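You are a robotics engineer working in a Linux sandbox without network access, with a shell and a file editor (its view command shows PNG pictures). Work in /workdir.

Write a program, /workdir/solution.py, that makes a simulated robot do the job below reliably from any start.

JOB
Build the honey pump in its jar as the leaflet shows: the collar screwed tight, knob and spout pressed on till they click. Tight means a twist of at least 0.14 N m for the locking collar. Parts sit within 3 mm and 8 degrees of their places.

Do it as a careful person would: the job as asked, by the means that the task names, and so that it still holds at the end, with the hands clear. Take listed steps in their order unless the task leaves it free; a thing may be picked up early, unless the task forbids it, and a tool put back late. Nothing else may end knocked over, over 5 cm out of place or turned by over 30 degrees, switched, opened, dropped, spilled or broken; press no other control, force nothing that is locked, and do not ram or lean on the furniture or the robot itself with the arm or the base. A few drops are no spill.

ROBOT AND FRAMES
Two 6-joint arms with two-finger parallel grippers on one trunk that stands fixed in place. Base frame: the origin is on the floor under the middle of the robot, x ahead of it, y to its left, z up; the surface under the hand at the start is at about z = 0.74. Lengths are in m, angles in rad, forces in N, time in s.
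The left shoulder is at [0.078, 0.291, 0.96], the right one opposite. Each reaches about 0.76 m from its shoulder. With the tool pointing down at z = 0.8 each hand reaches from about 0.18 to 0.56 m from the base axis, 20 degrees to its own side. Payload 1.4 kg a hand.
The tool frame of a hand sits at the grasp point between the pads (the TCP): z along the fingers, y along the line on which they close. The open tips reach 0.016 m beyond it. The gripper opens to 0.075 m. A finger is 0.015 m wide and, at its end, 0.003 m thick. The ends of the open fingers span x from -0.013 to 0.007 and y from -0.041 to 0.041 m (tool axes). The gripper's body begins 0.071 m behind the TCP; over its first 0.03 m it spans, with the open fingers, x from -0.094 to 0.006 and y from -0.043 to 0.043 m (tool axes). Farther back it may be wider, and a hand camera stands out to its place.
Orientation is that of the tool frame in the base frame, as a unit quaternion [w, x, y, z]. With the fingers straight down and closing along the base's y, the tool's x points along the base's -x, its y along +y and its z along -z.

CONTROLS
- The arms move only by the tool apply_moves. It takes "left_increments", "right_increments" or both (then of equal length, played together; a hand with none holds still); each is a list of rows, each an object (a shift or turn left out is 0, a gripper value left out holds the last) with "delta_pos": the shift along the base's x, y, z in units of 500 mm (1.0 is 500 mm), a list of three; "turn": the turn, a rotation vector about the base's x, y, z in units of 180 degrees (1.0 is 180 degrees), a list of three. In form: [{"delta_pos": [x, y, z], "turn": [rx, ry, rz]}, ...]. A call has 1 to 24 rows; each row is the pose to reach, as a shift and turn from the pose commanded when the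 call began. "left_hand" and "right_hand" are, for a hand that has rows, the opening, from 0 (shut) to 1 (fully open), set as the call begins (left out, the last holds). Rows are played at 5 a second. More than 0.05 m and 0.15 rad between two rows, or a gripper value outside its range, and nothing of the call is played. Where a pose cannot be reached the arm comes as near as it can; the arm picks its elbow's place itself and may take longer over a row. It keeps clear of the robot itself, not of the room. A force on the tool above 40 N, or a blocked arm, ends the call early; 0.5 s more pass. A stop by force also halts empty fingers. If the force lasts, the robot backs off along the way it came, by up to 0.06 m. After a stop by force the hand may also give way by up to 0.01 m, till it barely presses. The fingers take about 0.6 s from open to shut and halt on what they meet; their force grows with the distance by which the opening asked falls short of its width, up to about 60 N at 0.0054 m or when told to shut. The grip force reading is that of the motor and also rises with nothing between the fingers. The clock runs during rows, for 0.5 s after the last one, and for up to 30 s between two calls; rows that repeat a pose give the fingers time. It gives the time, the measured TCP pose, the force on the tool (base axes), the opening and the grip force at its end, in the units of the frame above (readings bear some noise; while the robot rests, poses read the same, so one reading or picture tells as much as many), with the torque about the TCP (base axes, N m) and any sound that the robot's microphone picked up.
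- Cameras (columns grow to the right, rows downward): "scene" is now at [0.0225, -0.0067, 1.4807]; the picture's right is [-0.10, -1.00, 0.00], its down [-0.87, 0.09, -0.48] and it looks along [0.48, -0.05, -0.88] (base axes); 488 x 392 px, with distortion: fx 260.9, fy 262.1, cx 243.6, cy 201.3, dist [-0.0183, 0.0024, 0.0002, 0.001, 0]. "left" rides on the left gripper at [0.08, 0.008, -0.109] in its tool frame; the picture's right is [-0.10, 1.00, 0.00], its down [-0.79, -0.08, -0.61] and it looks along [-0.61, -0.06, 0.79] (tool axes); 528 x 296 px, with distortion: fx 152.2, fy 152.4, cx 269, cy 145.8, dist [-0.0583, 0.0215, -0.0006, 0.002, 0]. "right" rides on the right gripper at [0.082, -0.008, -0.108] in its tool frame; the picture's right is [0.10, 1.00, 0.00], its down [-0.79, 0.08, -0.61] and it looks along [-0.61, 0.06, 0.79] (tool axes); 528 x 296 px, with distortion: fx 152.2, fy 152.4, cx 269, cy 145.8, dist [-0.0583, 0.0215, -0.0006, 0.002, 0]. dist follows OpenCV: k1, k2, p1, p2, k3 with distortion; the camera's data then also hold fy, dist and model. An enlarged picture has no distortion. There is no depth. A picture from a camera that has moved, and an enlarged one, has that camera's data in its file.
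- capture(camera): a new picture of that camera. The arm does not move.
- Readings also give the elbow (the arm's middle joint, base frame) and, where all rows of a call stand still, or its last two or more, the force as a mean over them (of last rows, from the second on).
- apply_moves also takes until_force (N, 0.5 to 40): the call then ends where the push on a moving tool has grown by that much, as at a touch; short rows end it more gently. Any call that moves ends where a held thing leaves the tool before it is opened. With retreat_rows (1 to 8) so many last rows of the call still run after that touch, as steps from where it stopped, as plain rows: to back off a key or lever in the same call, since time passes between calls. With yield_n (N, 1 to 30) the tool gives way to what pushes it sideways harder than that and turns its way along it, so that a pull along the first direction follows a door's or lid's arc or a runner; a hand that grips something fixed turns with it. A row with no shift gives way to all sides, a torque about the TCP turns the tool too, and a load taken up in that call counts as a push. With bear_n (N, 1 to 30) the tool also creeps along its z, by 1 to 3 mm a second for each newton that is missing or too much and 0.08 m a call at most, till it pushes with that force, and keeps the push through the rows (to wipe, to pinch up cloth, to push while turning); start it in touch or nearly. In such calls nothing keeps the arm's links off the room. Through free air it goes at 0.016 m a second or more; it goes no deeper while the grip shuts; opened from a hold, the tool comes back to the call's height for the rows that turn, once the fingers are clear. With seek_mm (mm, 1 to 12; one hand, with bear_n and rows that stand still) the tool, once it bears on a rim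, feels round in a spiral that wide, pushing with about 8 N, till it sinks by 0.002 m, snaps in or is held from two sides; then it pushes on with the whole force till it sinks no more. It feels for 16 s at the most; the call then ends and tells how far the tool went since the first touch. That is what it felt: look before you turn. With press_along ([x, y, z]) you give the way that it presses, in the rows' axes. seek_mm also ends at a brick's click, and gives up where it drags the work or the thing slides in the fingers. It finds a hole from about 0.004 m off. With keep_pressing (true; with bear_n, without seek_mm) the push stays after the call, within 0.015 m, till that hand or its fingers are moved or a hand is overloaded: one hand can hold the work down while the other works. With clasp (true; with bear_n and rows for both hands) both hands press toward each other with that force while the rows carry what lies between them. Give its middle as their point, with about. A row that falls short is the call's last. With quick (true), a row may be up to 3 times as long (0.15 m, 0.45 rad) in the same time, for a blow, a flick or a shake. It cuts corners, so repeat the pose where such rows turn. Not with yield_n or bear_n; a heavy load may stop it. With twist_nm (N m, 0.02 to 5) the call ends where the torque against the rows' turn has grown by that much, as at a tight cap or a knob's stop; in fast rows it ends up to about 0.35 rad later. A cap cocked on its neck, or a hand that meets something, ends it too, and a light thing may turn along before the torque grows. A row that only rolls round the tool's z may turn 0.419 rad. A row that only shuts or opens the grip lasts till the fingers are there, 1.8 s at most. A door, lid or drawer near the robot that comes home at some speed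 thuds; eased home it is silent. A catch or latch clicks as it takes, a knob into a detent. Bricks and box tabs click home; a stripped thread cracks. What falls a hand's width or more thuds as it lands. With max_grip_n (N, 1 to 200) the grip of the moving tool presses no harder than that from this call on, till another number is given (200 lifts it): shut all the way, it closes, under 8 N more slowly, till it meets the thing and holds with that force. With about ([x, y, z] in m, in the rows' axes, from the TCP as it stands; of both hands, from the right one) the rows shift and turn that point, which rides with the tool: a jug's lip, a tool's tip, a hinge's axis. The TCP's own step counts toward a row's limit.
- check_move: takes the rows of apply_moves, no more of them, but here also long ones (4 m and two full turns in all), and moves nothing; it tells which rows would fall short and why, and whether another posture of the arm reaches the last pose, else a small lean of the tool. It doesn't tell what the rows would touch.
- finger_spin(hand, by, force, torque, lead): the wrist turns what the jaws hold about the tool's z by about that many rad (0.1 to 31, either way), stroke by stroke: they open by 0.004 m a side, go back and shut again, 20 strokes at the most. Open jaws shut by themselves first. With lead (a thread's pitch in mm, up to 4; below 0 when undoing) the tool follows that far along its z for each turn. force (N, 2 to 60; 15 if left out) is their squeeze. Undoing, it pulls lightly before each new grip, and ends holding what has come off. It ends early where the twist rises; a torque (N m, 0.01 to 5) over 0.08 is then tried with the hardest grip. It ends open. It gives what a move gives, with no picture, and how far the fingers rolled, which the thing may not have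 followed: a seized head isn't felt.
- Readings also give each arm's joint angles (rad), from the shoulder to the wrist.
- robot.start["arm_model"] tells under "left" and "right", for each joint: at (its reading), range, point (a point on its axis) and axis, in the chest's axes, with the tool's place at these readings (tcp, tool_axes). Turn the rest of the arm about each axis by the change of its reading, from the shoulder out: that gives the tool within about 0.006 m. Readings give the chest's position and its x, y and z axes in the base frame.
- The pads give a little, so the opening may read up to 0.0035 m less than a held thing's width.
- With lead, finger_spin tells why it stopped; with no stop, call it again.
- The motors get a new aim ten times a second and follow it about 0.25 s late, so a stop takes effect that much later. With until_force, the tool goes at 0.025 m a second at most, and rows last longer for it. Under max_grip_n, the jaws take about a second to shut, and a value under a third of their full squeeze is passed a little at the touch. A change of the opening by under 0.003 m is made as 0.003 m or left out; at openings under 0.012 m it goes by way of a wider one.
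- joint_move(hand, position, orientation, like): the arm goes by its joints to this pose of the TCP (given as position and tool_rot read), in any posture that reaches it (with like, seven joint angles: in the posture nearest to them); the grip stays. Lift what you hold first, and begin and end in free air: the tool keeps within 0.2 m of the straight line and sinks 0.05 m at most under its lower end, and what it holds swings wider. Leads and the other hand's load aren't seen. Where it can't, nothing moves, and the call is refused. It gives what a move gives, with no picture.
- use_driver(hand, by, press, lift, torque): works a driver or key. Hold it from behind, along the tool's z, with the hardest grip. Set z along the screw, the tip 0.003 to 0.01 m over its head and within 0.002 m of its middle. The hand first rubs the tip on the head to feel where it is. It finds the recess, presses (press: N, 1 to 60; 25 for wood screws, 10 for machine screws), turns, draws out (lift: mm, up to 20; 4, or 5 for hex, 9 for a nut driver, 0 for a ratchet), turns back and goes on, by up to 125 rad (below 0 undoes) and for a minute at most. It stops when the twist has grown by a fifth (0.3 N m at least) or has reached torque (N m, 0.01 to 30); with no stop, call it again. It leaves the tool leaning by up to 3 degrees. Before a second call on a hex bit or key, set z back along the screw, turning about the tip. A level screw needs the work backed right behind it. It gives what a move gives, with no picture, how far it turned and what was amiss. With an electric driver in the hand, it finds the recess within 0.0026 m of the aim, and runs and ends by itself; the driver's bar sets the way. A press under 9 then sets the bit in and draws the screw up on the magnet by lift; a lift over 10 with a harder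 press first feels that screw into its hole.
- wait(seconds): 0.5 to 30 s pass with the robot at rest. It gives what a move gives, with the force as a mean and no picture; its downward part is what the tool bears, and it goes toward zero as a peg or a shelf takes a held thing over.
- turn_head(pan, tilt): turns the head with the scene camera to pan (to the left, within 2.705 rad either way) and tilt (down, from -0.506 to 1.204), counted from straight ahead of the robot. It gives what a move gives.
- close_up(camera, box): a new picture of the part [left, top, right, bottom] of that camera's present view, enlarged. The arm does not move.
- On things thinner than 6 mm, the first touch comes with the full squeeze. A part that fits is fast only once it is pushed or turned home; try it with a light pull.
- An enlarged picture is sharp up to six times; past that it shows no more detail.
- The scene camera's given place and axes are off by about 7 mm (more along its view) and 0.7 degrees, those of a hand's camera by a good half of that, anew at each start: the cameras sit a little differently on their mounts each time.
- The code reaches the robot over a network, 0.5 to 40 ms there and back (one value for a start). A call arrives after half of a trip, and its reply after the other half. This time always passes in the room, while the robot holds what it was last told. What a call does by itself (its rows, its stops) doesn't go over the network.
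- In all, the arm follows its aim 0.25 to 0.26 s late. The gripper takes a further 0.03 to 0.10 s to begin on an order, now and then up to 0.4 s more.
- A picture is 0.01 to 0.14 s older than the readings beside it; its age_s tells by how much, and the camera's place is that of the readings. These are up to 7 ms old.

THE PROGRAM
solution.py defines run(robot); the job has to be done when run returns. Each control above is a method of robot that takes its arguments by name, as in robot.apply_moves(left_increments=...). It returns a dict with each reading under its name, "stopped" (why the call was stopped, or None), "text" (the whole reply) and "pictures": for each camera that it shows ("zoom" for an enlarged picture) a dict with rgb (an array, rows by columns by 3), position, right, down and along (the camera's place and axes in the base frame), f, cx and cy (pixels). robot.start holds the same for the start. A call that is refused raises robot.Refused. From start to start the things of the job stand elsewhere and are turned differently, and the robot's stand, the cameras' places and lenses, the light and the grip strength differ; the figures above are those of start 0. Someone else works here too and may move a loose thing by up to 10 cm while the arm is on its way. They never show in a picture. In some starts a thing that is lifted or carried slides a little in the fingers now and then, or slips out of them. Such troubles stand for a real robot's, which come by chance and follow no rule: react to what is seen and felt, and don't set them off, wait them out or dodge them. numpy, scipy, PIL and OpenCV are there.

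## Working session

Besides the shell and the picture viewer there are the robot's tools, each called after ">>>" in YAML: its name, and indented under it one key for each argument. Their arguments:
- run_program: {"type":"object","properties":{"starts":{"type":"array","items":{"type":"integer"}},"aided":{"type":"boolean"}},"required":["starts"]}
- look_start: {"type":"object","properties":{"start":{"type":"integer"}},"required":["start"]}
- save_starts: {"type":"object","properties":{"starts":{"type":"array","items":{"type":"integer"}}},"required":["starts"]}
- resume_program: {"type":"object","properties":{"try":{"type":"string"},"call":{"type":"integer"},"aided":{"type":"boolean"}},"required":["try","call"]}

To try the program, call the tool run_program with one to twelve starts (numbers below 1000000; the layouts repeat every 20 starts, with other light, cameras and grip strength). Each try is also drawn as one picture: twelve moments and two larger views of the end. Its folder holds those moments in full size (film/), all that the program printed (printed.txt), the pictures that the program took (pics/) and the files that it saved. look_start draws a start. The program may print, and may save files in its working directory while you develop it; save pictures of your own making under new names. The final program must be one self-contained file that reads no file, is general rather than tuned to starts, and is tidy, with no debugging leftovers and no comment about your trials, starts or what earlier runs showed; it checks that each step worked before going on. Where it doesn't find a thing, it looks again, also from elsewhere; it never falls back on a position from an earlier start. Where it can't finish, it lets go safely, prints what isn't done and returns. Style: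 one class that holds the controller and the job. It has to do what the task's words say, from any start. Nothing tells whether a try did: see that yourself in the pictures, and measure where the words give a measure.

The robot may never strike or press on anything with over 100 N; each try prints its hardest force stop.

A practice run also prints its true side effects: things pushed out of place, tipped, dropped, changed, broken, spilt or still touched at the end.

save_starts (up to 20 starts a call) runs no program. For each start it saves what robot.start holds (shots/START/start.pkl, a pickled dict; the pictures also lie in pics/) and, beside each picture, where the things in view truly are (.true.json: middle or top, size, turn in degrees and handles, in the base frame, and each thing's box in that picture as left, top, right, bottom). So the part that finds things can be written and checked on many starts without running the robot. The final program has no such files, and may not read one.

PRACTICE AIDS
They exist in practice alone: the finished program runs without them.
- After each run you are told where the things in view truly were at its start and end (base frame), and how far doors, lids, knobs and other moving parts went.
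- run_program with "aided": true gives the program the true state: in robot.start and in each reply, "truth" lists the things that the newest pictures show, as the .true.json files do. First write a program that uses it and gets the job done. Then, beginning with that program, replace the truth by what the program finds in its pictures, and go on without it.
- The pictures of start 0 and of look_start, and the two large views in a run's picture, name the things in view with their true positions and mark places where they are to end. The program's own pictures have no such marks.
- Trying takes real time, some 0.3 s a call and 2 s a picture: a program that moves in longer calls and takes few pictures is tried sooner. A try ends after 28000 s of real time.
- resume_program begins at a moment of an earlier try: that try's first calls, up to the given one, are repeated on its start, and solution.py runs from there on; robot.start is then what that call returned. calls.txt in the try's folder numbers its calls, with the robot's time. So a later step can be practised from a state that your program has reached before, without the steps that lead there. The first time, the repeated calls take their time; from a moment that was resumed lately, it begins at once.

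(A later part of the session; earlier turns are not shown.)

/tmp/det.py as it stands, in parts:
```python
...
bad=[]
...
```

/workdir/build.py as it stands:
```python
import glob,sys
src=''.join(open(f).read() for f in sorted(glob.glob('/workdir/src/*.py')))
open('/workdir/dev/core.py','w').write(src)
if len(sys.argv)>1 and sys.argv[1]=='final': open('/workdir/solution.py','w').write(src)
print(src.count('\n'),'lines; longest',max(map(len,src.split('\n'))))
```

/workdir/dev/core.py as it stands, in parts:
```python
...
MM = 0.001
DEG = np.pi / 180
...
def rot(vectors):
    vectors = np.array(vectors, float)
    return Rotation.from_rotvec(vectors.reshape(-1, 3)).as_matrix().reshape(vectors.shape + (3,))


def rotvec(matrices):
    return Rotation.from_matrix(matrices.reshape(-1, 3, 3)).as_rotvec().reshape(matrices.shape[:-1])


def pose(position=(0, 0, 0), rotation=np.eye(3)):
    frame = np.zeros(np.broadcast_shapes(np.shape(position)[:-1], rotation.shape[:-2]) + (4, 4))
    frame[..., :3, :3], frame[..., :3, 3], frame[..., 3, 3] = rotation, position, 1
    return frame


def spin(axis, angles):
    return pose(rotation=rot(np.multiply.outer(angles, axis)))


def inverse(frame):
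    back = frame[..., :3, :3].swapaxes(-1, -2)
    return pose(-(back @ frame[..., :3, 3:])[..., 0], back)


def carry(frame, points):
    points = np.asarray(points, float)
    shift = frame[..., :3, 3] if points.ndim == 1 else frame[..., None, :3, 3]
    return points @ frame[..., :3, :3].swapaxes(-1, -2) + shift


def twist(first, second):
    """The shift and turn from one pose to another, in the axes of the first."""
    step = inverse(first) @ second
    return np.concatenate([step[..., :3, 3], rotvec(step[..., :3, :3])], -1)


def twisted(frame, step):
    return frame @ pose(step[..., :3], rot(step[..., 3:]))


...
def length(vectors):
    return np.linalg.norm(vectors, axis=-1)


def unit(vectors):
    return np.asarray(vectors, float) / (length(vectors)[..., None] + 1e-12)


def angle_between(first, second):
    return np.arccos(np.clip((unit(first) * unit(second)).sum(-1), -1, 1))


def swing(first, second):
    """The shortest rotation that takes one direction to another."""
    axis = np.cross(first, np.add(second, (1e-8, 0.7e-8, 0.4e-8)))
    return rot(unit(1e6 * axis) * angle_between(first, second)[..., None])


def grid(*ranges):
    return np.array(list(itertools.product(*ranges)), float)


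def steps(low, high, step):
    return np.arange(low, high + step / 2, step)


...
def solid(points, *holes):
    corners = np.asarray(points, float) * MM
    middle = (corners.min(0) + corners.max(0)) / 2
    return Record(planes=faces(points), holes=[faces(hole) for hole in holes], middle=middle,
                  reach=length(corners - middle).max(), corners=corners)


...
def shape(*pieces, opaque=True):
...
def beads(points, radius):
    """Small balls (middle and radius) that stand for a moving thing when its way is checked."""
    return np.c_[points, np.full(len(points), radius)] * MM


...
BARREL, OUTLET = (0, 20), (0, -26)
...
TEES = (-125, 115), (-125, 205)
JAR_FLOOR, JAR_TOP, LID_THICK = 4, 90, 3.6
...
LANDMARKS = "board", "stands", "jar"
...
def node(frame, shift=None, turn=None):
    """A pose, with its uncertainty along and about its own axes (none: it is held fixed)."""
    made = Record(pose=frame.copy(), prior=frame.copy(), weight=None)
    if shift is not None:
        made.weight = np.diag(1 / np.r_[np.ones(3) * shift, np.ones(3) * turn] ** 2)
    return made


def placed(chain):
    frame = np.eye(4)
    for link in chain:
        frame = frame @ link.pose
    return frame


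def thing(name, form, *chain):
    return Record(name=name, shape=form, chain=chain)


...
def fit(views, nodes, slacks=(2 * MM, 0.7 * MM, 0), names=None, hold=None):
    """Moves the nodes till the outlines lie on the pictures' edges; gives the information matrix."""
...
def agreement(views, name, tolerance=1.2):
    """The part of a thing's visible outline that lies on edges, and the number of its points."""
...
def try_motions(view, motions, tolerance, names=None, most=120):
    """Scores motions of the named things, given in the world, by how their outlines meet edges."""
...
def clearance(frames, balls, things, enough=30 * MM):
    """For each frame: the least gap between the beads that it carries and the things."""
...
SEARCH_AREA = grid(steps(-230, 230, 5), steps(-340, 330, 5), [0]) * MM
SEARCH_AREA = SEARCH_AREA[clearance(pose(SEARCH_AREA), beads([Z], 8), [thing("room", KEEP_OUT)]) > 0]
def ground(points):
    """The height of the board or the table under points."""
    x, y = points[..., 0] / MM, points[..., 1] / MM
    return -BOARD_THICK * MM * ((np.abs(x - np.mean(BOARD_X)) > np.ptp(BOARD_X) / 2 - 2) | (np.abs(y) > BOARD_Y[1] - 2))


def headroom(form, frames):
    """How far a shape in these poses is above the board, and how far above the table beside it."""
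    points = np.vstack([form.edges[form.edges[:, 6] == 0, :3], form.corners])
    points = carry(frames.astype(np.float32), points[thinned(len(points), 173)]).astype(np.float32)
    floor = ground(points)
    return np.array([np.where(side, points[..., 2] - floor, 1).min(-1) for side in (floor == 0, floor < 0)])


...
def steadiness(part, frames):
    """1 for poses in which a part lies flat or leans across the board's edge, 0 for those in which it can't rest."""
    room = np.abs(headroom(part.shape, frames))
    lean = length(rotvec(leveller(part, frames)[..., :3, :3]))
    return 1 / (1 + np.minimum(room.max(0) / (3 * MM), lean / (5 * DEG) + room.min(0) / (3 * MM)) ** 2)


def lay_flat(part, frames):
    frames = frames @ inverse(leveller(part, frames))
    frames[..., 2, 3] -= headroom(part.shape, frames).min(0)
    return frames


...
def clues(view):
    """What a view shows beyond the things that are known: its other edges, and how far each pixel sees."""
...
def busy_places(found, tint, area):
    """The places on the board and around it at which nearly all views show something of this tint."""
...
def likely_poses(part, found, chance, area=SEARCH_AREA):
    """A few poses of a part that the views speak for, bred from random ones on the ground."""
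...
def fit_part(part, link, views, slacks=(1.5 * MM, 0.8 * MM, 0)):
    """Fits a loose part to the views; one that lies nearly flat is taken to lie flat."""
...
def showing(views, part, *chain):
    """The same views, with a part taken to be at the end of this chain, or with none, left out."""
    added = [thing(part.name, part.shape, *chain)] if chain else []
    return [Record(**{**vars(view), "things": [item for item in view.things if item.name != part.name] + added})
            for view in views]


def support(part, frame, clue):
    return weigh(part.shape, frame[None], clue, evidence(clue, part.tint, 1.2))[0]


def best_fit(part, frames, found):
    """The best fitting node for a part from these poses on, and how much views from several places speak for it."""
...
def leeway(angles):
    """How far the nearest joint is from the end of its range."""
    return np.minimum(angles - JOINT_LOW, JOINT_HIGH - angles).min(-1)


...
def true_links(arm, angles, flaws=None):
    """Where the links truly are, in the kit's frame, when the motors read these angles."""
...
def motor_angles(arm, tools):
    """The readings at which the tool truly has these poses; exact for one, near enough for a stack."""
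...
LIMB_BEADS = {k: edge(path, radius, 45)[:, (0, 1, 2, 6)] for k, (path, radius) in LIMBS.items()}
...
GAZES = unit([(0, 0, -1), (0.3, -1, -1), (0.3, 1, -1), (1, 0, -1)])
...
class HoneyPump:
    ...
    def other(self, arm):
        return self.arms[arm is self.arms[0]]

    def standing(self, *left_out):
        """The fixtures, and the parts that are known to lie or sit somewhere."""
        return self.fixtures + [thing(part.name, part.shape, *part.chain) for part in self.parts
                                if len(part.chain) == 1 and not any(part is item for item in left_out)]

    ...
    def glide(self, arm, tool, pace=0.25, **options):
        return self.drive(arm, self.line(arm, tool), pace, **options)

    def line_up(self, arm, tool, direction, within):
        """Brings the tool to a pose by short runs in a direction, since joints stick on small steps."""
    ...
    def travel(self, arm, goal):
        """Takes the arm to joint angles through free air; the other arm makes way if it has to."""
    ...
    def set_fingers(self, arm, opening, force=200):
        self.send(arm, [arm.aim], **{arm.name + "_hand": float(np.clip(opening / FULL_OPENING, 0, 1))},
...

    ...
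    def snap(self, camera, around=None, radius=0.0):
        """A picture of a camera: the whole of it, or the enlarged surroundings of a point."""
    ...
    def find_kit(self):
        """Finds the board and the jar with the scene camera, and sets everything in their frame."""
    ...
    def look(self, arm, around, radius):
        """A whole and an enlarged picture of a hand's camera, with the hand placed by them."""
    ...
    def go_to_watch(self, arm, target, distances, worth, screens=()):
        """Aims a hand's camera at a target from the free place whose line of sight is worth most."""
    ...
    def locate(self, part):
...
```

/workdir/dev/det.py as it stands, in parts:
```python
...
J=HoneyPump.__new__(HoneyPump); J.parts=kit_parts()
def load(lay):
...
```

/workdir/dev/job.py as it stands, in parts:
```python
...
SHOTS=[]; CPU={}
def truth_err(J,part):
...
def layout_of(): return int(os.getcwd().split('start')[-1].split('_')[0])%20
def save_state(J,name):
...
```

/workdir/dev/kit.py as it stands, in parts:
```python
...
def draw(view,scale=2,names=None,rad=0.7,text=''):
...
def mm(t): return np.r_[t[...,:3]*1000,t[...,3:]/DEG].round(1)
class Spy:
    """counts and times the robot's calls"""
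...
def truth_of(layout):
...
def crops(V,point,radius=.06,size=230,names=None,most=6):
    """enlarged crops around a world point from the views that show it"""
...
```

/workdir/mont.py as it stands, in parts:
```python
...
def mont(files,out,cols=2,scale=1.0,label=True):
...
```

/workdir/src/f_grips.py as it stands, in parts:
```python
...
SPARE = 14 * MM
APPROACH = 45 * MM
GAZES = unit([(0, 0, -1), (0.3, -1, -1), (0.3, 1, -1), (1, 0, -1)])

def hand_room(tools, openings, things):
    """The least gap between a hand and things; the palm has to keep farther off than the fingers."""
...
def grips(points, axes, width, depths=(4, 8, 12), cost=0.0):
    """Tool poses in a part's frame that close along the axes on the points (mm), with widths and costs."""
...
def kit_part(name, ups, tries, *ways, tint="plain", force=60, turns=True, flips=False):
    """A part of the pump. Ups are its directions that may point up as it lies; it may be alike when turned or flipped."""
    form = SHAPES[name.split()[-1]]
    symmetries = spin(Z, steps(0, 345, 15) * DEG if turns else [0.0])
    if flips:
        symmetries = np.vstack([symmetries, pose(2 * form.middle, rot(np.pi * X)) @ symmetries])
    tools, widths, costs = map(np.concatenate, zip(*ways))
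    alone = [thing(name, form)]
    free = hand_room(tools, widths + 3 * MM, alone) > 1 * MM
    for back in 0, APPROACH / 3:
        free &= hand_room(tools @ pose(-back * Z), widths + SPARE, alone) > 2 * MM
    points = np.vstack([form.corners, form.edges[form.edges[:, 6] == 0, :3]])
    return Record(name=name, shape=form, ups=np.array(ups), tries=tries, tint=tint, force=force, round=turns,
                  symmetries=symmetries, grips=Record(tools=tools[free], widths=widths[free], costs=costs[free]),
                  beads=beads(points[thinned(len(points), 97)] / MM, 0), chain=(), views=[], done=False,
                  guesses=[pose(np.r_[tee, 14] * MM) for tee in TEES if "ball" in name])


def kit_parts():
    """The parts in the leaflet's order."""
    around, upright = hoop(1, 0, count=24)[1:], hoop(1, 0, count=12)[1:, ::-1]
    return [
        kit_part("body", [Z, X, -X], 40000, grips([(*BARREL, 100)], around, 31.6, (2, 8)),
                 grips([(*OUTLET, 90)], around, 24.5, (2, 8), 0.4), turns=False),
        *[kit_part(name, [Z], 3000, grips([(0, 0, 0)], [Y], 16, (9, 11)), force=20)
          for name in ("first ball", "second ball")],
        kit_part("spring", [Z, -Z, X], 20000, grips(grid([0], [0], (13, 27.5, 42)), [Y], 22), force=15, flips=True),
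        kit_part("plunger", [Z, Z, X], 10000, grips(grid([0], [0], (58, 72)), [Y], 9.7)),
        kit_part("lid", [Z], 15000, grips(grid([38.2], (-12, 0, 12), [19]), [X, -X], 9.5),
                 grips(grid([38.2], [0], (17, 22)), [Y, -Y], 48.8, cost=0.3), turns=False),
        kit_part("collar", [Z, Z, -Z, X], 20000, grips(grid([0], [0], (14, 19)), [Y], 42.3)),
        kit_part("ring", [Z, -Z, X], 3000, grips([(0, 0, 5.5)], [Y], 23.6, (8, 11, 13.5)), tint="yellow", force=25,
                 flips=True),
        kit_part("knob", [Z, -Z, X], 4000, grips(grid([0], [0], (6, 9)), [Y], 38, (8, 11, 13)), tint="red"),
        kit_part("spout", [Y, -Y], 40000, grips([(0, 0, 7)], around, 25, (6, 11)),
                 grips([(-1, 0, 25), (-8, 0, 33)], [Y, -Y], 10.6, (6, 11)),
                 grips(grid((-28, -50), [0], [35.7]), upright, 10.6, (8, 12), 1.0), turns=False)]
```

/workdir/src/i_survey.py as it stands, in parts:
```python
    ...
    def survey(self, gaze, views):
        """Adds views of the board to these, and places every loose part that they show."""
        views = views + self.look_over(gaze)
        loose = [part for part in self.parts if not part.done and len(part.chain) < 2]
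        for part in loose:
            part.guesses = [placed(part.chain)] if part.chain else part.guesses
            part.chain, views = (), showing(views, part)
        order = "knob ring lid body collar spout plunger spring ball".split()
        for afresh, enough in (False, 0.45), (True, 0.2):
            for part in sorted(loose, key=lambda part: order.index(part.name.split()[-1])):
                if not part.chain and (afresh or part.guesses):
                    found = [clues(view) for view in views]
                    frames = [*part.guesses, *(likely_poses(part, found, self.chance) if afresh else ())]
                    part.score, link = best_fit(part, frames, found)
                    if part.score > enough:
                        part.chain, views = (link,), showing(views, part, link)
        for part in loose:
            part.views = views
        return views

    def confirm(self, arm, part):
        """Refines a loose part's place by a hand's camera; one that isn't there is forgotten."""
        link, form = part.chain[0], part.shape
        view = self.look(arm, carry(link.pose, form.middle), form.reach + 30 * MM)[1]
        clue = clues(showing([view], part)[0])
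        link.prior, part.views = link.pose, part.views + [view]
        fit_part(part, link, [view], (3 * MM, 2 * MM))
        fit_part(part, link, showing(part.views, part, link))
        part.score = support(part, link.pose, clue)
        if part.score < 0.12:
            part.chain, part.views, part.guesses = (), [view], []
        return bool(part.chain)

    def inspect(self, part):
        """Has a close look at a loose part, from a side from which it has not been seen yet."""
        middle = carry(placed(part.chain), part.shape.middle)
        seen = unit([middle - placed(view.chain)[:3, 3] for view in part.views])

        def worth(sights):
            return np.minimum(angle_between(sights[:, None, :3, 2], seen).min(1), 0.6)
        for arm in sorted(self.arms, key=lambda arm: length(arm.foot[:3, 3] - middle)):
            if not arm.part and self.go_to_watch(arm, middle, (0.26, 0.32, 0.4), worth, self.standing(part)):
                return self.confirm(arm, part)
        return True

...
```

```bash
cd /workdir && python3 - <<'EOF'
p='src/f_grips.py'; s=open(p).read()
s=s.replace('kit_part("spout", [Y, -Y], 40000,','kit_part("spout", [(x, side, z) for x, z in ((0, -0.27), (0.15, 0.27)) for side in (-1, 1)], 60000,\n                ')
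s=s.replace('kit_part("plunger", [Z, Z, X], 10000','kit_part("plunger", [Z, Z, X - 0.09 * Z], 10000')
s=s.replace('ups=np.array(ups)','ups=unit(ups)')
open(p,'w').write(s)
p='src/i_survey.py'; s=open(p).read()
s=s.replace('for afresh, enough in (False, 0.45), (True, 0.2):','for afresh in False, True:').replace('if part.score > enough:','if part.score > 0.2:')
a=s.index('    def confirm('); b=s.index('    def inspect(')
s=s[:a]+'''    def confirm(self, arm, part, afresh=False):
        """Refines a loose part's place by a hand's camera; one that isn't there is forgotten."""
        middle = carry(placed(part.chain), part.shape.middle)
        views = showing(part.views + self.look(arm, middle, part.shape.reach + 30 * MM)[1:], part)
        found, link = [clues(view) for view in views], node(placed(part.chain), 3 * MM, 5 * DEG)
        if afresh:
            near = SEARCH_AREA[length((SEARCH_AREA - middle)[:, :2]) < 20 * MM]
            link = best_fit(part, [link.pose, *likely_poses(part, found, self.chance, near)], found)[1] or link
        fit_part(part, link, showing(views, part, link), (3 * MM, 2 * MM, 1 * MM, 0.5 * MM, 0))
        part.score = support(part, link.pose, found[-1])
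        part.chain, part.views = (link,), views
        if part.score < 0.08:
            part.chain, part.views, part.guesses = (), views[-1:], []
        return bool(part.chain)

'''+s[b:]
s=s.replace("return self.confirm(arm, part)","return self.confirm(arm, part, afresh=True)")
open(p,'w').write(s)
EOF
python3 build.py; export OMP_NUM_THREADS=1 OPENBLAS_NUM_THREADS=1; (python3 dev/det.py 0 1 2 3 4 5 6 7 8 9 > /tmp/a.txt 2>&1 &  python3 dev/det.py 10 11 12 13 14 15 16 17 18 19 > /tmp/b.txt 2>&1; wait); cat /tmp/a.txt /tmp/b.txt | sed 's/  */ /g' | awk -F'|' '{print substr($1,1,2) "|" $2 "|" $3 "|" $9 "|" $10}'
```

```text
1343 lines; longest 122
0 | firs 0.54 [-125. 115. 15.] | seco 0.42 [-125. 205. 14.] | knob 0.47 5.9/179 | spou 0.30 3.5/-1 23s
1 | firs 0.57 [-125. 115. 14.] | seco 0.44 [-125. 205. 14.] | knob 0.33 4.0/19 | spou 0.62 2.7/0 23s
2 | firs 0.51 [-125. 115. 14.] | seco 0.38 [-125. 205. 14.] | knob 0.33 2.0/1 | spou 0.14 - 22s
3 | firs 0.48 [-126. 115. 15.] | seco 0.44 [-125. 205. 14.] | knob 1.25 1.1/0 | spou 0.38 1.9/0 22s
4 | firs 0.48 [-125. 205. 14.] | seco 0.23 [-125. 115. 13.] | knob 0.36 4.4/180 | spou 0.45 1.1/0 20s
5 | firs 0.49 [-125. 115. 14.] | seco 0.25 [-125. 205. 14.] | knob 1.06 0.7/0 | spou 0.48 3.6/0 20s
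6 | firs 0.39 [-125. 205. 14.] | seco 0.31 [-125. 115. 13.] | knob 0.38 4.7/180 | spou 0.52 2.5/-3 21s
7 | firs 0.46 [-125. 115. 15.] | seco 0.27 [-125. 205. 14.] | knob 0.75 5.9/75 | spou 0.13 - 22s
8 | firs 0.44 [-125. 205. 14.] | seco 0.21 [-125. 115. 13.] | knob 0.80 4.0/120 | spou 0.35 2.3/-1 22s
9 | firs 0.37 [-126. 205. 14.] | seco 0.30 [-125. 115. 14.] | knob 0.43 4.0/83 | spou 0.45 2.0/-7 25s
10| firs 0.48 [-125. 115. 13.] | seco 0.43 [-125. 205. 13.] | knob 1.21 0.4/0 | spou 0.37 1.4/0 23s
11| firs 0.47 [-126. 115. 15.] | seco 0.36 [-125. 205. 14.] | knob 0.68 3.2/-5 | spou 0.28 2.7/0 23s
12| firs 0.33 [-125. 205. 14.] | seco 0.26 [-125. 115. 14.] | knob 1.20 0.7/0 | spou 0.08 - 21s
13| firs 0.40 [-125. 115. 13.] | seco 0.23 [-125. 205. 13.] | knob 1.05 1.3/-0 | spou 0.72 3.0/-1 22s
14| firs 0.57 [-126. 115. 14.] | seco 0.32 [-125. 205. 14.] | knob 2.02 1.4/-0 | spou 0.28 2.6/-2 21s
15| firs 0.50 [-126. 115. 14.] | seco 0.34 [-125. 205. 14.] | knob 1.06 0.5/0 | spou 0.06 - 20s
16| firs 0.52 [-125. 205. 13.] | seco 0.29 [-125. 115. 13.] | knob 1.15 0.8/0 | spou 0.52 3.3/-2 21s
17| firs 0.44 [-126. 114. 13.] | seco 0.28 [-126. 205. 14.] | knob 0.36 11.4/90 | spou 0.42 1.6/-3 21s
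18| firs 0.43 [-125. 205. 14.] | seco 0.23 [-125. 115. 13.] | knob 1.05 6.2/-31 | spou 0.55 3.2/0 21s
19| firs 0.31 [-125. 115. 14.] | seco 0.30 [-125. 205. 14.] | knob 1.19 1.3/0 | spou 0.14 - 22s
```

```bash
cd /workdir && cat > dev/det2.py <<'EOF'
import sys; sys.path.insert(0,'/workdir/dev')
from det import *
name=sys.argv[1] if 0 else os.environ['PART']; ims=[]
for lay in sel:
    V=load(lay); J.layout=lay; T=truth_of(lay); o=np.array(T['jar']['centre'])*(1,1,0)+(0,0,.754); c=np.array(T[name]['centre'])-o
    p=[p for p in J.parts if p.name==name][0]; found=[clues(v) for v in V]; rng=np.random.default_rng(1)
    near=SEARCH_AREA[length((SEARCH_AREA-c)[:,:2])<.012]
    print(lay,len(near),len(busy_places(found,p.tint,near)),len(busy_places(found,p.tint,SEARCH_AREA)),end=' ')
    keep=core.busy_places; core.busy_places=lambda f,t,a: a+np.outer(ground(a)+10*MM,Z)
    s,l=best_fit(p,likely_poses(p,found,rng,near),found); core.busy_places=keep
    p.chain=(l,); print('%.2f'%s,truth_err(J,p),np.round([support(p,l.pose,f) for f in found],2),'steady %.2f'%steadiness(p,l.pose))
    ims+=crops(showing(V,p,l),c,p.shape.reach*1.4,names=[name],most=5,size=260)
mont(ims,'/tmp/bad.png',5,1)
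EOF
PART=spout python3 dev/det2.py 2 7 12 15 19
```

```text
2 19 19 4575 0.15 1.8/0 [0.29 0.26 0.27 0.   0.   0.   0.   0.   0.   0.   0.   0.  ] steady 1.00
7 17 17 3824 0.13 8.5/1 [0.23 0.26 0.   0.   0.   0.   0.   0.   0.   0.   0.   0.  ] steady 1.00
12 17 7 4012 0.33 2.5/-2 [0.3  0.   0.   0.   0.   0.   0.31 0.04 0.   0.   0.21 0.  ] steady 0.16
15 19 12 3751 0.15 3.3/4 [ 0.    0.   -0.    0.    0.    0.    0.1   0.09  0.    0.    0.07  0.08] steady 1.00
19 19 15 3688 0.15 10.1/-3 [0.3  0.26 0.   0.   0.   0.   0.   0.   0.   0.   0.   0.  ] steady 1.00
```

View /tmp/bad.png

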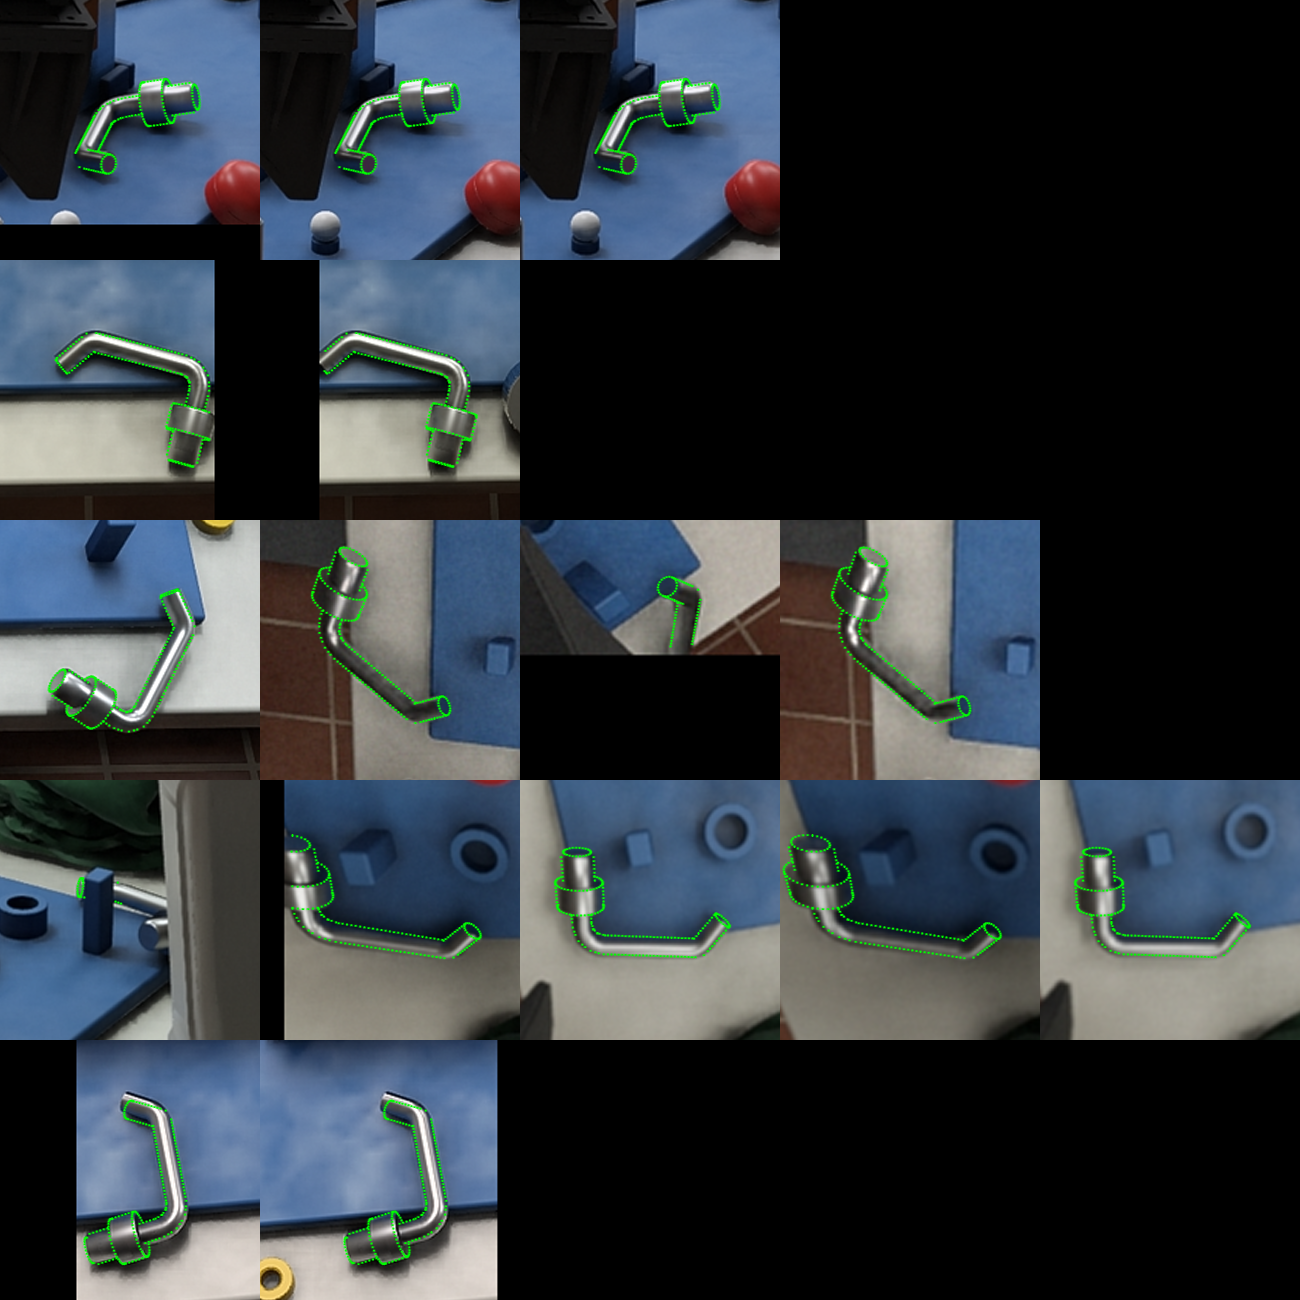

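```bash
cd /workdir && sed -i 's/if part.score > 0.2:/if part.score > (0.1 if afresh else 0.18):/' src/i_survey.py && cat > src/j_plan.py <<'EOF'

    # ---- planning

    def hold_costs(self, arm, frames, grips, things, lift=40 * MM, spare=SPARE):
        """What it costs an arm to be at a part in each of these poses by each grip; infinite where it can't."""
        tools = frames[..., None, :, :] @ grips.tools
        costs = np.where(tools[..., 2, 2] < 0.2, 0.0, np.inf)
        openings = np.broadcast_to(grips.widths + spare, costs.shape)
        stages = (0, 0), (lift, 0), (0, APPROACH), (lift / 2, 0)
        for by_room, (up, back) in itertools.product((False, True), stages):
            live = np.isfinite(costs)
            if live.any():
                moved = pose(up * Z) @ tools[live] @ pose(-back * Z)
                if by_room:
                    margin = hand_room(moved, openings[live], things) / MM - 0.5
                else:
                    margin = 25 * (leeway(motor_angles(arm, moved)) - 0.04)
                costs[live] += np.where(margin > 0, 1 / (np.abs(margin) + 0.1), np.inf)
        return costs

    def gate_pose(self, gate):
        """The pose of a part as it begins to pass a gate."""
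        upright = placed(self.kit.body.chain)[:3, :3] if self.kit.body.done else np.eye(3)
        heading = rot(rotvec(upright) * Z)
        return pose(carry(placed(gate.host.chain), gate.point) - gate.height * Z, heading)

    def seat_costs(self, arm, part, grips):
        """What it costs to put a part on its seat: for each depth to let go at, each turn of it and each grip."""
        gates, depths = part.seat.gates, part.seat.depths
        frames = pose(-np.outer(depths, Z))[:, None] @ self.gate_pose(gates[-1]) @ part.symmetries
        lift = self.gate_pose(gates[0])[2, 3] + HOVER - frames[0, 0, 2, 3]
        costs = self.hold_costs(arm, frames, grips, self.standing(part), lift, RELEASE)
        return costs + 0.5 * np.arange(len(depths))[:, None, None]

    def free_spots(self, part):
        """Poses in which a part can be set down on the board, at a few of the roomiest places."""
        flat = lay_flat(part, pose(rotation=swing(part.ups[:1 if part.ups[0, 2] > 0.9 else 2], Z)) @ pose(-part.shape.middle))
        flat[:, 2, 3] -= headroom(part.shape, pose(0.5 * Z) @ flat)[0] - 0.5
        turns = spin(Z, steps(0, 0 if part.round else 340, 20) * DEG)[:, None] @ flat
        places = grid(steps(-145, 85, 15), steps(-240, 240, 15), [0]) * MM
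        frames = pose(places)[:, None] @ turns.reshape(-1, 4, 4)
        others = [item for item in self.standing(part) if item.name not in ("board", "table", "room", "trunk")]
        points = np.vstack([carry(placed(item.chain), item.shape.edges[::9, :3]) for item in others])
        hull = [thing("", shape(solid(part.shape.corners / MM)))]
        room = clearance(inverse(frames), beads(points / MM, 0), hull, 40 * MM)
        spots = []
        worth = np.minimum(room, 30 * MM).mean(1) - 0.03 * length(places - (-0.1, 0, 0))
        for _ in range(6):
            best = worth.argmax()
            spots.append(frames[best][room[best] > 12 * MM])
            worth[length(places - places[best]) < 80 * MM] = -1
        return np.vstack(spots)

    def detours(self, part, direct):
        """Spots to set a part down at and take it anew; the cost of finishing from each, and by each grip."""
        spots, things = self.free_spots(part), self.standing(part)
        holds = np.array([self.hold_costs(arm, spots[:, None] @ part.symmetries, part.grips, things).min(1)
                          for arm in self.arms])
        by_grip = direct
        for _ in range(3):
            by_spot = (holds + by_grip[:, None]).min((0, 2)) + DETOUR
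            by_grip = np.minimum(direct, (holds + by_spot[:, None]).min(1, initial=np.inf) + part.grips.costs)
        return spots, by_spot, by_grip

    def direct_costs(self, part):
        return np.array([self.seat_costs(arm, part, part.grips).min((0, 1)) for arm in self.arms]) + part.grips.costs

    def plan_pick(self, part):
        """The arm, the tool's pose in the part's frame and the width with which a loose part is best taken."""
        frames, things = placed(part.chain) @ part.symmetries, self.standing(part)
        picks = np.array([self.hold_costs(arm, frames, part.grips, things) for arm in self.arms])
        direct = self.direct_costs(part)
        costs = picks + direct[:, None]
        if costs.min() > 1.5 * DETOUR:
            costs = picks + self.detours(part, direct)[2][:, None]
        if not np.isfinite(costs.min()):
            raise RuntimeError(f"no hand can get at the {part.name}")
        side, turn, k = np.unravel_index(costs.argmin(), costs.shape)
        self.cost = costs.min(), picks[side, turn, k]
        return self.arms[side], part.symmetries[turn] @ part.grips.tools[k], part.grips.widths[k]
EOF
cat > src/k_handle.py <<'EOF'

    # ---- handling

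    def pick(self, part):
        """Takes a loose part and lifts it."""
        arm, grip, width = self.plan_pick(part)
        planned = placed(part.chain) @ grip
        self.set_fingers(arm, width + SPARE)
        self.travel(arm, motor_angles(arm, planned @ pose(-APPROACH * Z)))
        if not self.confirm(arm, part) or length(twist(planned, placed(part.chain) @ grip) * np.repeat([1, 0.04], 3)) > 8 * MM:
            raise RuntimeError(f"the {part.name} was not where it had been")
        tool = placed(part.chain) @ grip
        self.glide(arm, tool @ pose(-0.6 * APPROACH * Z))
        self.line_up(arm, tool @ pose(-0.6 * APPROACH * Z), tool[:3, 2], 2 * MM)
        self.glide(arm, tool)
        self.line_up(arm, tool, tool[:3, 2], 1.2 * MM)
        self.set_fingers(arm, 0, part.force)
        if abs(arm.width + 1 * MM - width) > 4 * MM:
            self.back_off(arm, width + SPARE)
            raise RuntimeError(f"the fingers missed the {part.name}")
        slip = twist(tool, arm.tool.pose) * (1, 0, 1, 0, 1, 0)
        held = node(np.eye(4), 2 * MM, 3 * DEG)
        held.pose = held.prior = inverse(twisted(grip, slip))
        arm.part, arm.held_width, part.chain, part.views, part.guesses = part, arm.width, (arm.tool, held), [], []
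        self.glide(arm, pose(40 * MM * Z) @ tool)

    def back_off(self, arm, opening):
        """Opens the fingers and draws the hand back along them."""
        self.set_fingers(arm, opening)
        self.glide(arm, arm.tool.pose @ pose(-APPROACH * Z))

    def let_go(self, arm):
        part, arm.part = arm.part, None
        part.chain = node(arm.tool.pose @ part.chain[1].pose, 3 * MM, 5 * DEG),
        self.back_off(arm, arm.width + RELEASE + 1 * MM)

    def held_pose(self, arm):
        return arm.tool.pose @ arm.part.chain[1].pose

    def measure(self, arm, around, radius, helpers=(), hosts=()):
        """Places the held part in the hand, and what it is to go on, by all cameras that can see them."""
        part, held = arm.part, arm.part.chain[1]
        hands = [arm, *helpers]
        views = [view for hand in hands for view in self.look(hand, around, radius)]
        views.append(self.snap(self.scene, around, radius))
        zooms = views[1::2] + views[-1:]
        slips = grid(steps(-6, 6, 1.5), [0], steps(-6, 6, 1.5), [0], steps(-24, 24, 2), [0]) * np.repeat([MM, DEG], 3)
        pad = pose(8 * MM * Z)
        slips, doubt = pad @ twisted(np.eye(4), slips) @ inverse(pad), length(slips / np.repeat([8 * MM, 16 * DEG], 3))
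        motions = arm.tool.pose @ slips @ inverse(arm.tool.pose)
        scores = sum(try_motions(view, motions, max(1.0, 0.7 * MM * view.size[1] / 2 / radius), [part.name])
                     for view in zooms)
        held.pose = held.prior = slips[(scores - 0.04 * doubt).argmax()] @ held.pose
        nodes = [held, self.scene.chain[0], *[hand.tool for hand in helpers]]
        nodes += [host.chain[0] for host in hosts if host.chain]
        names = [part.name, *LANDMARKS, *[host.name for host in hosts]]
        fit(views, nodes, np.array([1.5, 1, 0.6, 0.3, 0]) * MM, names)
        return zooms

    def put(self, arm, turn, depth):
        """Lowers the held part through the gates of its seat, watched by the other hand."""
        part, helper = arm.part, self.other(arm)

        def tool_for(gate, above):
            return pose(above * Z) @ self.gate_pose(gate) @ turn @ inverse(part.chain[1].pose)
        self.travel(arm, motor_angles(arm, tool_for(part.seat.gates[0], HOVER)))
        mouth = carry(placed(part.seat.gates[0].host.chain), part.seat.gates[0].point)
        own = unit(mouth - placed(arm.chain)[:3, 3])
        watching = self.go_to_watch(helper, mouth, (0.22, 0.27, 0.33, 0.4), lambda sights: (
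            np.abs(np.cross(sights[:, :3, 2], own)[:, 2]) + 0.3 * sights[:, 2, 2]), self.standing(part)[6:])
        for gate in part.seat.gates:
            mouth = carry(placed(gate.host.chain), gate.point)
            for above in HOVER / 2, 4 * MM, 4 * MM, 4 * MM:
                middle = (mouth + carry(self.held_pose(arm), part.shape.middle)) / 2
                self.measure(arm, middle, part.shape.reach + 25 * MM, [helper] * watching, [gate.host])
                miss = carry(self.held_pose(arm), part.shape.middle * 0) - self.gate_pose(gate)[:3, 3]
                if length(miss[:2]) < gate.within and miss[2] < 7 * MM:
                    break
                self.glide(arm, tool_for(gate, above))
                self.line_up(arm, tool_for(gate, above), -Z, gate.within)
            for below in steps(0, 8, 4) * MM:
                self.glide(arm, tool_for(gate, -min(below, depth)))
        self.glide(arm, tool_for(gate, -depth))
        return (arm.tool.pose - tool_for(gate, 0))[2, 3]
EOF
python3 - <<'EOF'
p='/workdir/src/f_grips.py'; s=open(p).read()
s=s.replace('''APPROACH = 45 * MM
''','''RELEASE = 8 * MM
APPROACH = 45 * MM
HOVER = 24 * MM
DETOUR = 4.0
''')
open(p,'w').write(s)
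EOF
cat > src/l_job.py <<'EOF'

    # ---- the job

    def set_seats(self):
        kit, jar = self.kit, Record(name="jar", chain=())

        def gate(host, point, height, within):
            return Record(host=host, point=np.multiply(point, MM), height=height * MM, within=within * MM)

        def seat(*gates, depths):
            return Record(gates=gates, depths=np.multiply(depths, MM))
        barrel, outlet, rod = (kit.body, (*BARREL, 112)), (kit.body, (*OUTLET, 103.7)), (kit.plunger, (0, 0, 85))
        kit.body.seat = seat(gate(jar, (0, 0, JAR_TOP), 0, 3), gate(jar, (0, 0, 20), 0, 1), depths=[16])
        kit.first_ball.seat = seat(gate(*barrel, -8, 1.5), depths=[4, 2, 0, -3, -6])
        kit.second_ball.seat = seat(gate(*outlet, -8, 1), depths=[4, 2, 0, -3, -6])
        kit.spring.seat = seat(gate(*barrel, 0, 0.6), depths=[30, 22, 15])
        kit.plunger.seat = seat(gate(*barrel, 0, 0.4), depths=[35, 25])
        kit.lid.seat = seat(gate(kit.body, (0, 0, 112), 0, 0.6), depths=[26, 20, 14])
        kit.collar.seat = seat(gate(*rod, 23, 1), gate(*barrel, 0, 0.6), depths=[10])
        kit.ring.seat = seat(gate(*rod, 0, 0.8), depths=[25, 18, 12])
        kit.knob.seat = seat(gate(*rod, 0, 0.6), depths=[12])
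        kit.spout.seat = seat(gate(*outlet, -16, 0.8), depths=[16])

    def holding(self, arm):
        """The grip as it now is."""
        return Record(tools=inverse(arm.part.chain[1].pose)[None], widths=np.array([arm.width]))
EOF
python3 build.py
cat > /tmp/t.py <<'EOF'
import sys; sys.path.insert(0,'/workdir/dev')
from job import *
J,n=pickle.load(open('runs/022_start3/survey.pkl','rb')); J.set_seats()
def desc(t): return 'tilt %.0f head %.0f'%(angle_between(t[:3,2],-Z)/DEG,np.arctan2(t[1,2],t[0,2])/DEG)
seated=dict(body=(0,0,4),plunger=(0,20,80),lid=(0,0,90),collar=(0,20,94),ring=(0,20,120),knob=(0,20,153),spring=(0,20,25))
for p in J.parts:
    if 'ball' in p.name: p.chain=(node(pose(np.r_[TEES['second' in p.name],14]*MM)),)
for p in J.parts:
    if not p.chain: continue
    t0=time.time()
    try:
        arm,g,w=J.plan_pick(p); c=J.seat_costs(arm,p,Record(tools=g[None],widths=np.array([w]))); d,s,_=np.unravel_index(c.argmin(),c.shape)
        print(p.name,len(p.grips.tools),arm.name,np.round(J.cost,2),w,desc(placed(p.chain)@g),'->',desc(p.symmetries[s]@g),d,'%.1fs'%(time.time()-t0))
    except RuntimeError as e: print(e,'%.1fs'%(time.time()-t0))
    p.done=True; p.chain=(node(pose(np.array(seated[p.name])*MM)),) if p.name in seated else ()
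EOF
python3 /tmp/t.py
```

```text
1536 lines; longest 127
body 1622 right [1.17 0.34] 0.0316 tilt 60 head 50 -> tilt 60 head -30 0 0.2s
first ball 96 right [3.11 0.44] 0.016 tilt 23 head 90 -> tilt 23 head 30 3 0.4s
second ball 96 right [3.1  0.45] 0.016 tilt 23 head 75 -> tilt 23 head 45 3 0.4s
spring 432 left [1.34 0.35] 0.022 tilt 38 head -56 -> tilt 38 head -45 1 1.7s
plunger 172 right [0.76 0.34] 0.0097 tilt 53 head 52 -> tilt 53 head -0 0 0.3s
lid 570 right [1.96 0.68] 0.048799999999999996 tilt 15 head 96 -> tilt 15 head 0 0 0.2s
collar 288 right [1.81 0.79] 0.0423 tilt 36 head -117 -> tilt 53 head -30 0 0.4s
ring 144 right [2.69 0.94] 0.023600000000000003 tilt 30 head -42 -> tilt 30 head 105 0 0.8s
no hand can get at the knob 1.6s
```

```bash
cd /workdir && python3 - <<'EOF'
p='src/j_plan.py'; s=open(p).read()
a=s.index('        stages = (0, 0)'); b=s.index('    def gate_pose(')
s=s[:a]+'''
        def reach(tools, _):
            return 25 * (leeway(motor_angles(arm, tools)) - 0.04)

        def room(tools, openings):
            return hand_room(tools, openings, things) / MM - 0.5

        def comfort(tools, _):
            postures = motor_angles(arm, tools)
            frames = true_links(arm, postures)
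            free = np.min([clearance(frames[:, k], balls, things) for k, balls in LIMB_BEADS.items()], 0) > 12 * MM
            return free / (0.01 + (postures + 0.25 * arm.side * np.eye(6)[0]) ** 2 @ (0.5, 0.1, 0, 0, 0.15, 0.1))
        stages = (0, 0), (lift, 0), (0, APPROACH), (lift / 2, 0)
        for test, (up, back) in [*itertools.product((reach, room), stages), (comfort, (0, 0))]:
            live = np.isfinite(costs)
            if live.any():
                margin = test(pose(up * Z) @ tools[live] @ pose(-back * Z), openings[live])
                costs[live] += np.where(margin > 0, 1 / (np.abs(margin) + 0.1), np.inf)
        return costs

'''+s[b:]
open(p,'w').write(s)
EOF
cat >> src/l_job.py <<'EOF'

    def holder(self, part):
        return next((arm for arm in self.arms if arm.part is part), None)

    def set_down(self, arm, spot):
        """Sets the held part down in a pose on the board."""
        tool = spot @ inverse(arm.part.chain[1].pose)
        self.travel(arm, motor_angles(arm, pose(35 * MM * Z) @ tool))
        self.glide(arm, pose(-1 * MM * Z) @ tool)
        self.let_go(arm)

    def bring(self, part):
        """Gets a part into a hand that can put it on its seat; gives the arm, the part's turn and its depth."""
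        for regrips in range(5):
            if not self.holder(part):
                self.locate(part)
                self.pick(part)
            arm = self.holder(part)
            self.measure(arm, carry(self.held_pose(arm), part.shape.middle), part.shape.reach + 25 * MM)
            costs = self.seat_costs(arm, part, self.holding(arm))[..., 0]
            if costs.min() > (1.5 + regrips) * DETOUR:
                spots, by_spot, _ = self.detours(part, self.direct_costs(part))
                frames = spots[:, None] @ part.symmetries
                ways = self.hold_costs(arm, frames, self.holding(arm), self.standing(part))[..., 0] + by_spot[:, None]
                if ways.min() < costs.min():
                    self.set_down(arm, frames[np.unravel_index(ways.argmin(), ways.shape)])
                    continue
            if np.isfinite(costs.min()):
                depth, turn = np.unravel_index(costs.argmin(), costs.shape)
                return arm, part.symmetries[turn], part.seat.depths[depth]
        raise RuntimeError(f"no grip was found with which the {part.name} goes in")
EOF
python3 build.py; python3 /tmp/t.py
cat >> dev/job.py <<'EOF'
def desc(t): return 'tilt %.0f head %.0f'%(angle_between(t[:3,2],-Z)/DEG,np.arctan2(t[1,2],t[0,2])/DEG)
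def P(*a): print(*a,flush=True)
class Job(HoneyPump):
    verbose=1
    def tag(s): return f'[{s.robot.n}]'
    def shot(s,views,text,names=None):
        SHOTS.append([draw(v,1,rad=.55,text=f'{s.robot.n} {text}' if not k else '',names=names) for k,v in enumerate(views)])
    def survey(s,gaze,views):
        V=super().survey(gaze,views)
        P(s.tag(),'survey',' | '.join(f'{p.name[:4]} {p.score:.2f} {truth_err(s,p)}' for p in s.parts if not p.done and len(p.chain)<2))
        mont([draw(v,1,rad=.6) for v in V],f'survey{s.robot.n}.png',4,1); return V
    def confirm(s,arm,part,afresh=False):
        was=placed(part.chain); r=super().confirm(arm,part,afresh)
        P(s.tag(),'confirm',part.name,arm.name,'%.2f'%part.score,truth_err(s,part),mm(twist(was,placed(part.chain))) if r else 'GONE')
        s.shot(showing(part.views[-1:],part,*(part.chain or (node(was),))),f'{part.name} {part.score:.2f}'); return r
    def plan_pick(s,part):
        arm,g,w=r=super().plan_pick(part); P(s.tag(),'plan',part.name,arm.name,np.round(s.cost,2),'w %.1f'%(w/MM),desc(placed(part.chain)@g)); return r
    def line_up(s,arm,tool,direction,within):
        n=s.robot.n; m0=(arm.tool.pose-tool)[:3,3]/MM; super().line_up(arm,tool,direction,within)
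        if s.verbose: P(s.tag(),'  line_up',s.robot.n-n,m0.round(1),'->',((arm.tool.pose-tool)[:3,3]/MM).round(1))
    def glide(s,arm,tool,*a,**k):
        r=super().glide(arm,tool,*a,**k)
        if s.verbose>1 or not r: P(s.tag(),'  glide',((arm.tool.pose-tool)[:3,3]/MM).round(1),'F',s.reply[arm.name+'_wrist_force'],s.reply['stopped'] or '',sound(s.reply))
        return r
    def set_fingers(s,arm,opening,force=200):
        super().set_fingers(arm,opening,force)
        if s.verbose: P(s.tag(),'  fingers %.1f -> %.1f  %.0fN'%(opening/MM,arm.width/MM,s.reply[arm.name+'_grasp_force']),sound(s.reply))
    def measure(s,arm,around,radius,helpers=(),hosts=()):
        held=arm.part.chain[1]; was=held.pose; H=[placed(h.chain) for h in hosts]; V=super().measure(arm,around,radius,helpers,hosts)
        d=held.pose@inverse(was); F=s.held_pose(arm)
        P(s.tag(),'measure',arm.part.name,'slip',mm(twist(np.eye(4),d)),'at',(F[:3,3]/MM).round(1),(F[:2,2]/DEG).round(1),'agree',np.round([agreement([v],arm.part.name)[0] for v in V],2),*[f'host {(placed(h.chain)[:3,3]/MM).round(1)} {(rotvec(placed(h.chain)[:3,:3])/DEG).round(1)}' for h in hosts if h.chain])
        s.shot(V,'measure '+arm.part.name); return V
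def sound(r):
    return ' '.join(l for l in r['text'].split('\n') if any(w in l.lower() for w in('sound','heard','click','thud','crack')))
def flush_shots(name='shots'):
    ims=[im for row in SHOTS for im in row]
    ims=[cv2.resize(im,(round(im.shape[1]*296/im.shape[0]),296)) for im in ims]
    for k in range(0,len(ims),16): mont(ims[k:k+16],f'{name}{k//16}.png',4,1)
    SHOTS.clear()
EOF
cat > solution.py <<'EOF'
import sys; sys.path.insert(0,'/workdir/dev')
from job import *
def run(robot):
    t0=time.time(); spy=Spy(robot); J=Job(spy); J.layout=layout_of(); J.verbose=2
    try:
        J.set_seats(); J.find_kit(); J.survey(GAZES[0],[]); save_state(J,'survey')
        part=J.kit.body
        arm,turn,depth=J.bring(part); save_state(J,'brought')
        P('put',J.put(arm,turn,depth)); J.let_go(arm); part.done=True; save_state(J,'body')
    except Exception: traceback.print_exc(file=sys.stdout)
    flush_shots(); print(spy.t,time.time()-t0)
EOF
```

```text
1575 lines; longest 127
body 1622 left [1.61 0.5 ] 0.0316 tilt 30 head 5 -> tilt 30 head -75 0 0.2s
first ball 96 right [3.47 0.72] 0.016 tilt 23 head 60 -> tilt 23 head 30 3 0.5s
second ball 96 right [3.52 0.81] 0.016 tilt 30 head 75 -> tilt 30 head 30 3 0.5s
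spring 432 left [1.62 0.43] 0.022 tilt 38 head -11 -> tilt 38 head -60 1 2.1s
plunger 172 left [1.14 0.52] 0.0097 tilt 45 head -53 -> tilt 45 head -60 0 0.3s
lid 570 right [2.43 1.04] 0.048799999999999996 tilt 15 head 96 -> tilt 15 head 0 0 0.3s
collar 288 right [3.12 1.19] 0.0423 tilt 22 head 142 -> tilt 45 head 105 0 0.5s
ring 144 right [3.57 1.5 ] 0.023600000000000003 tilt 30 head -42 -> tilt 30 head 105 0 0.9s
no hand can get at the knob 1.8s
```

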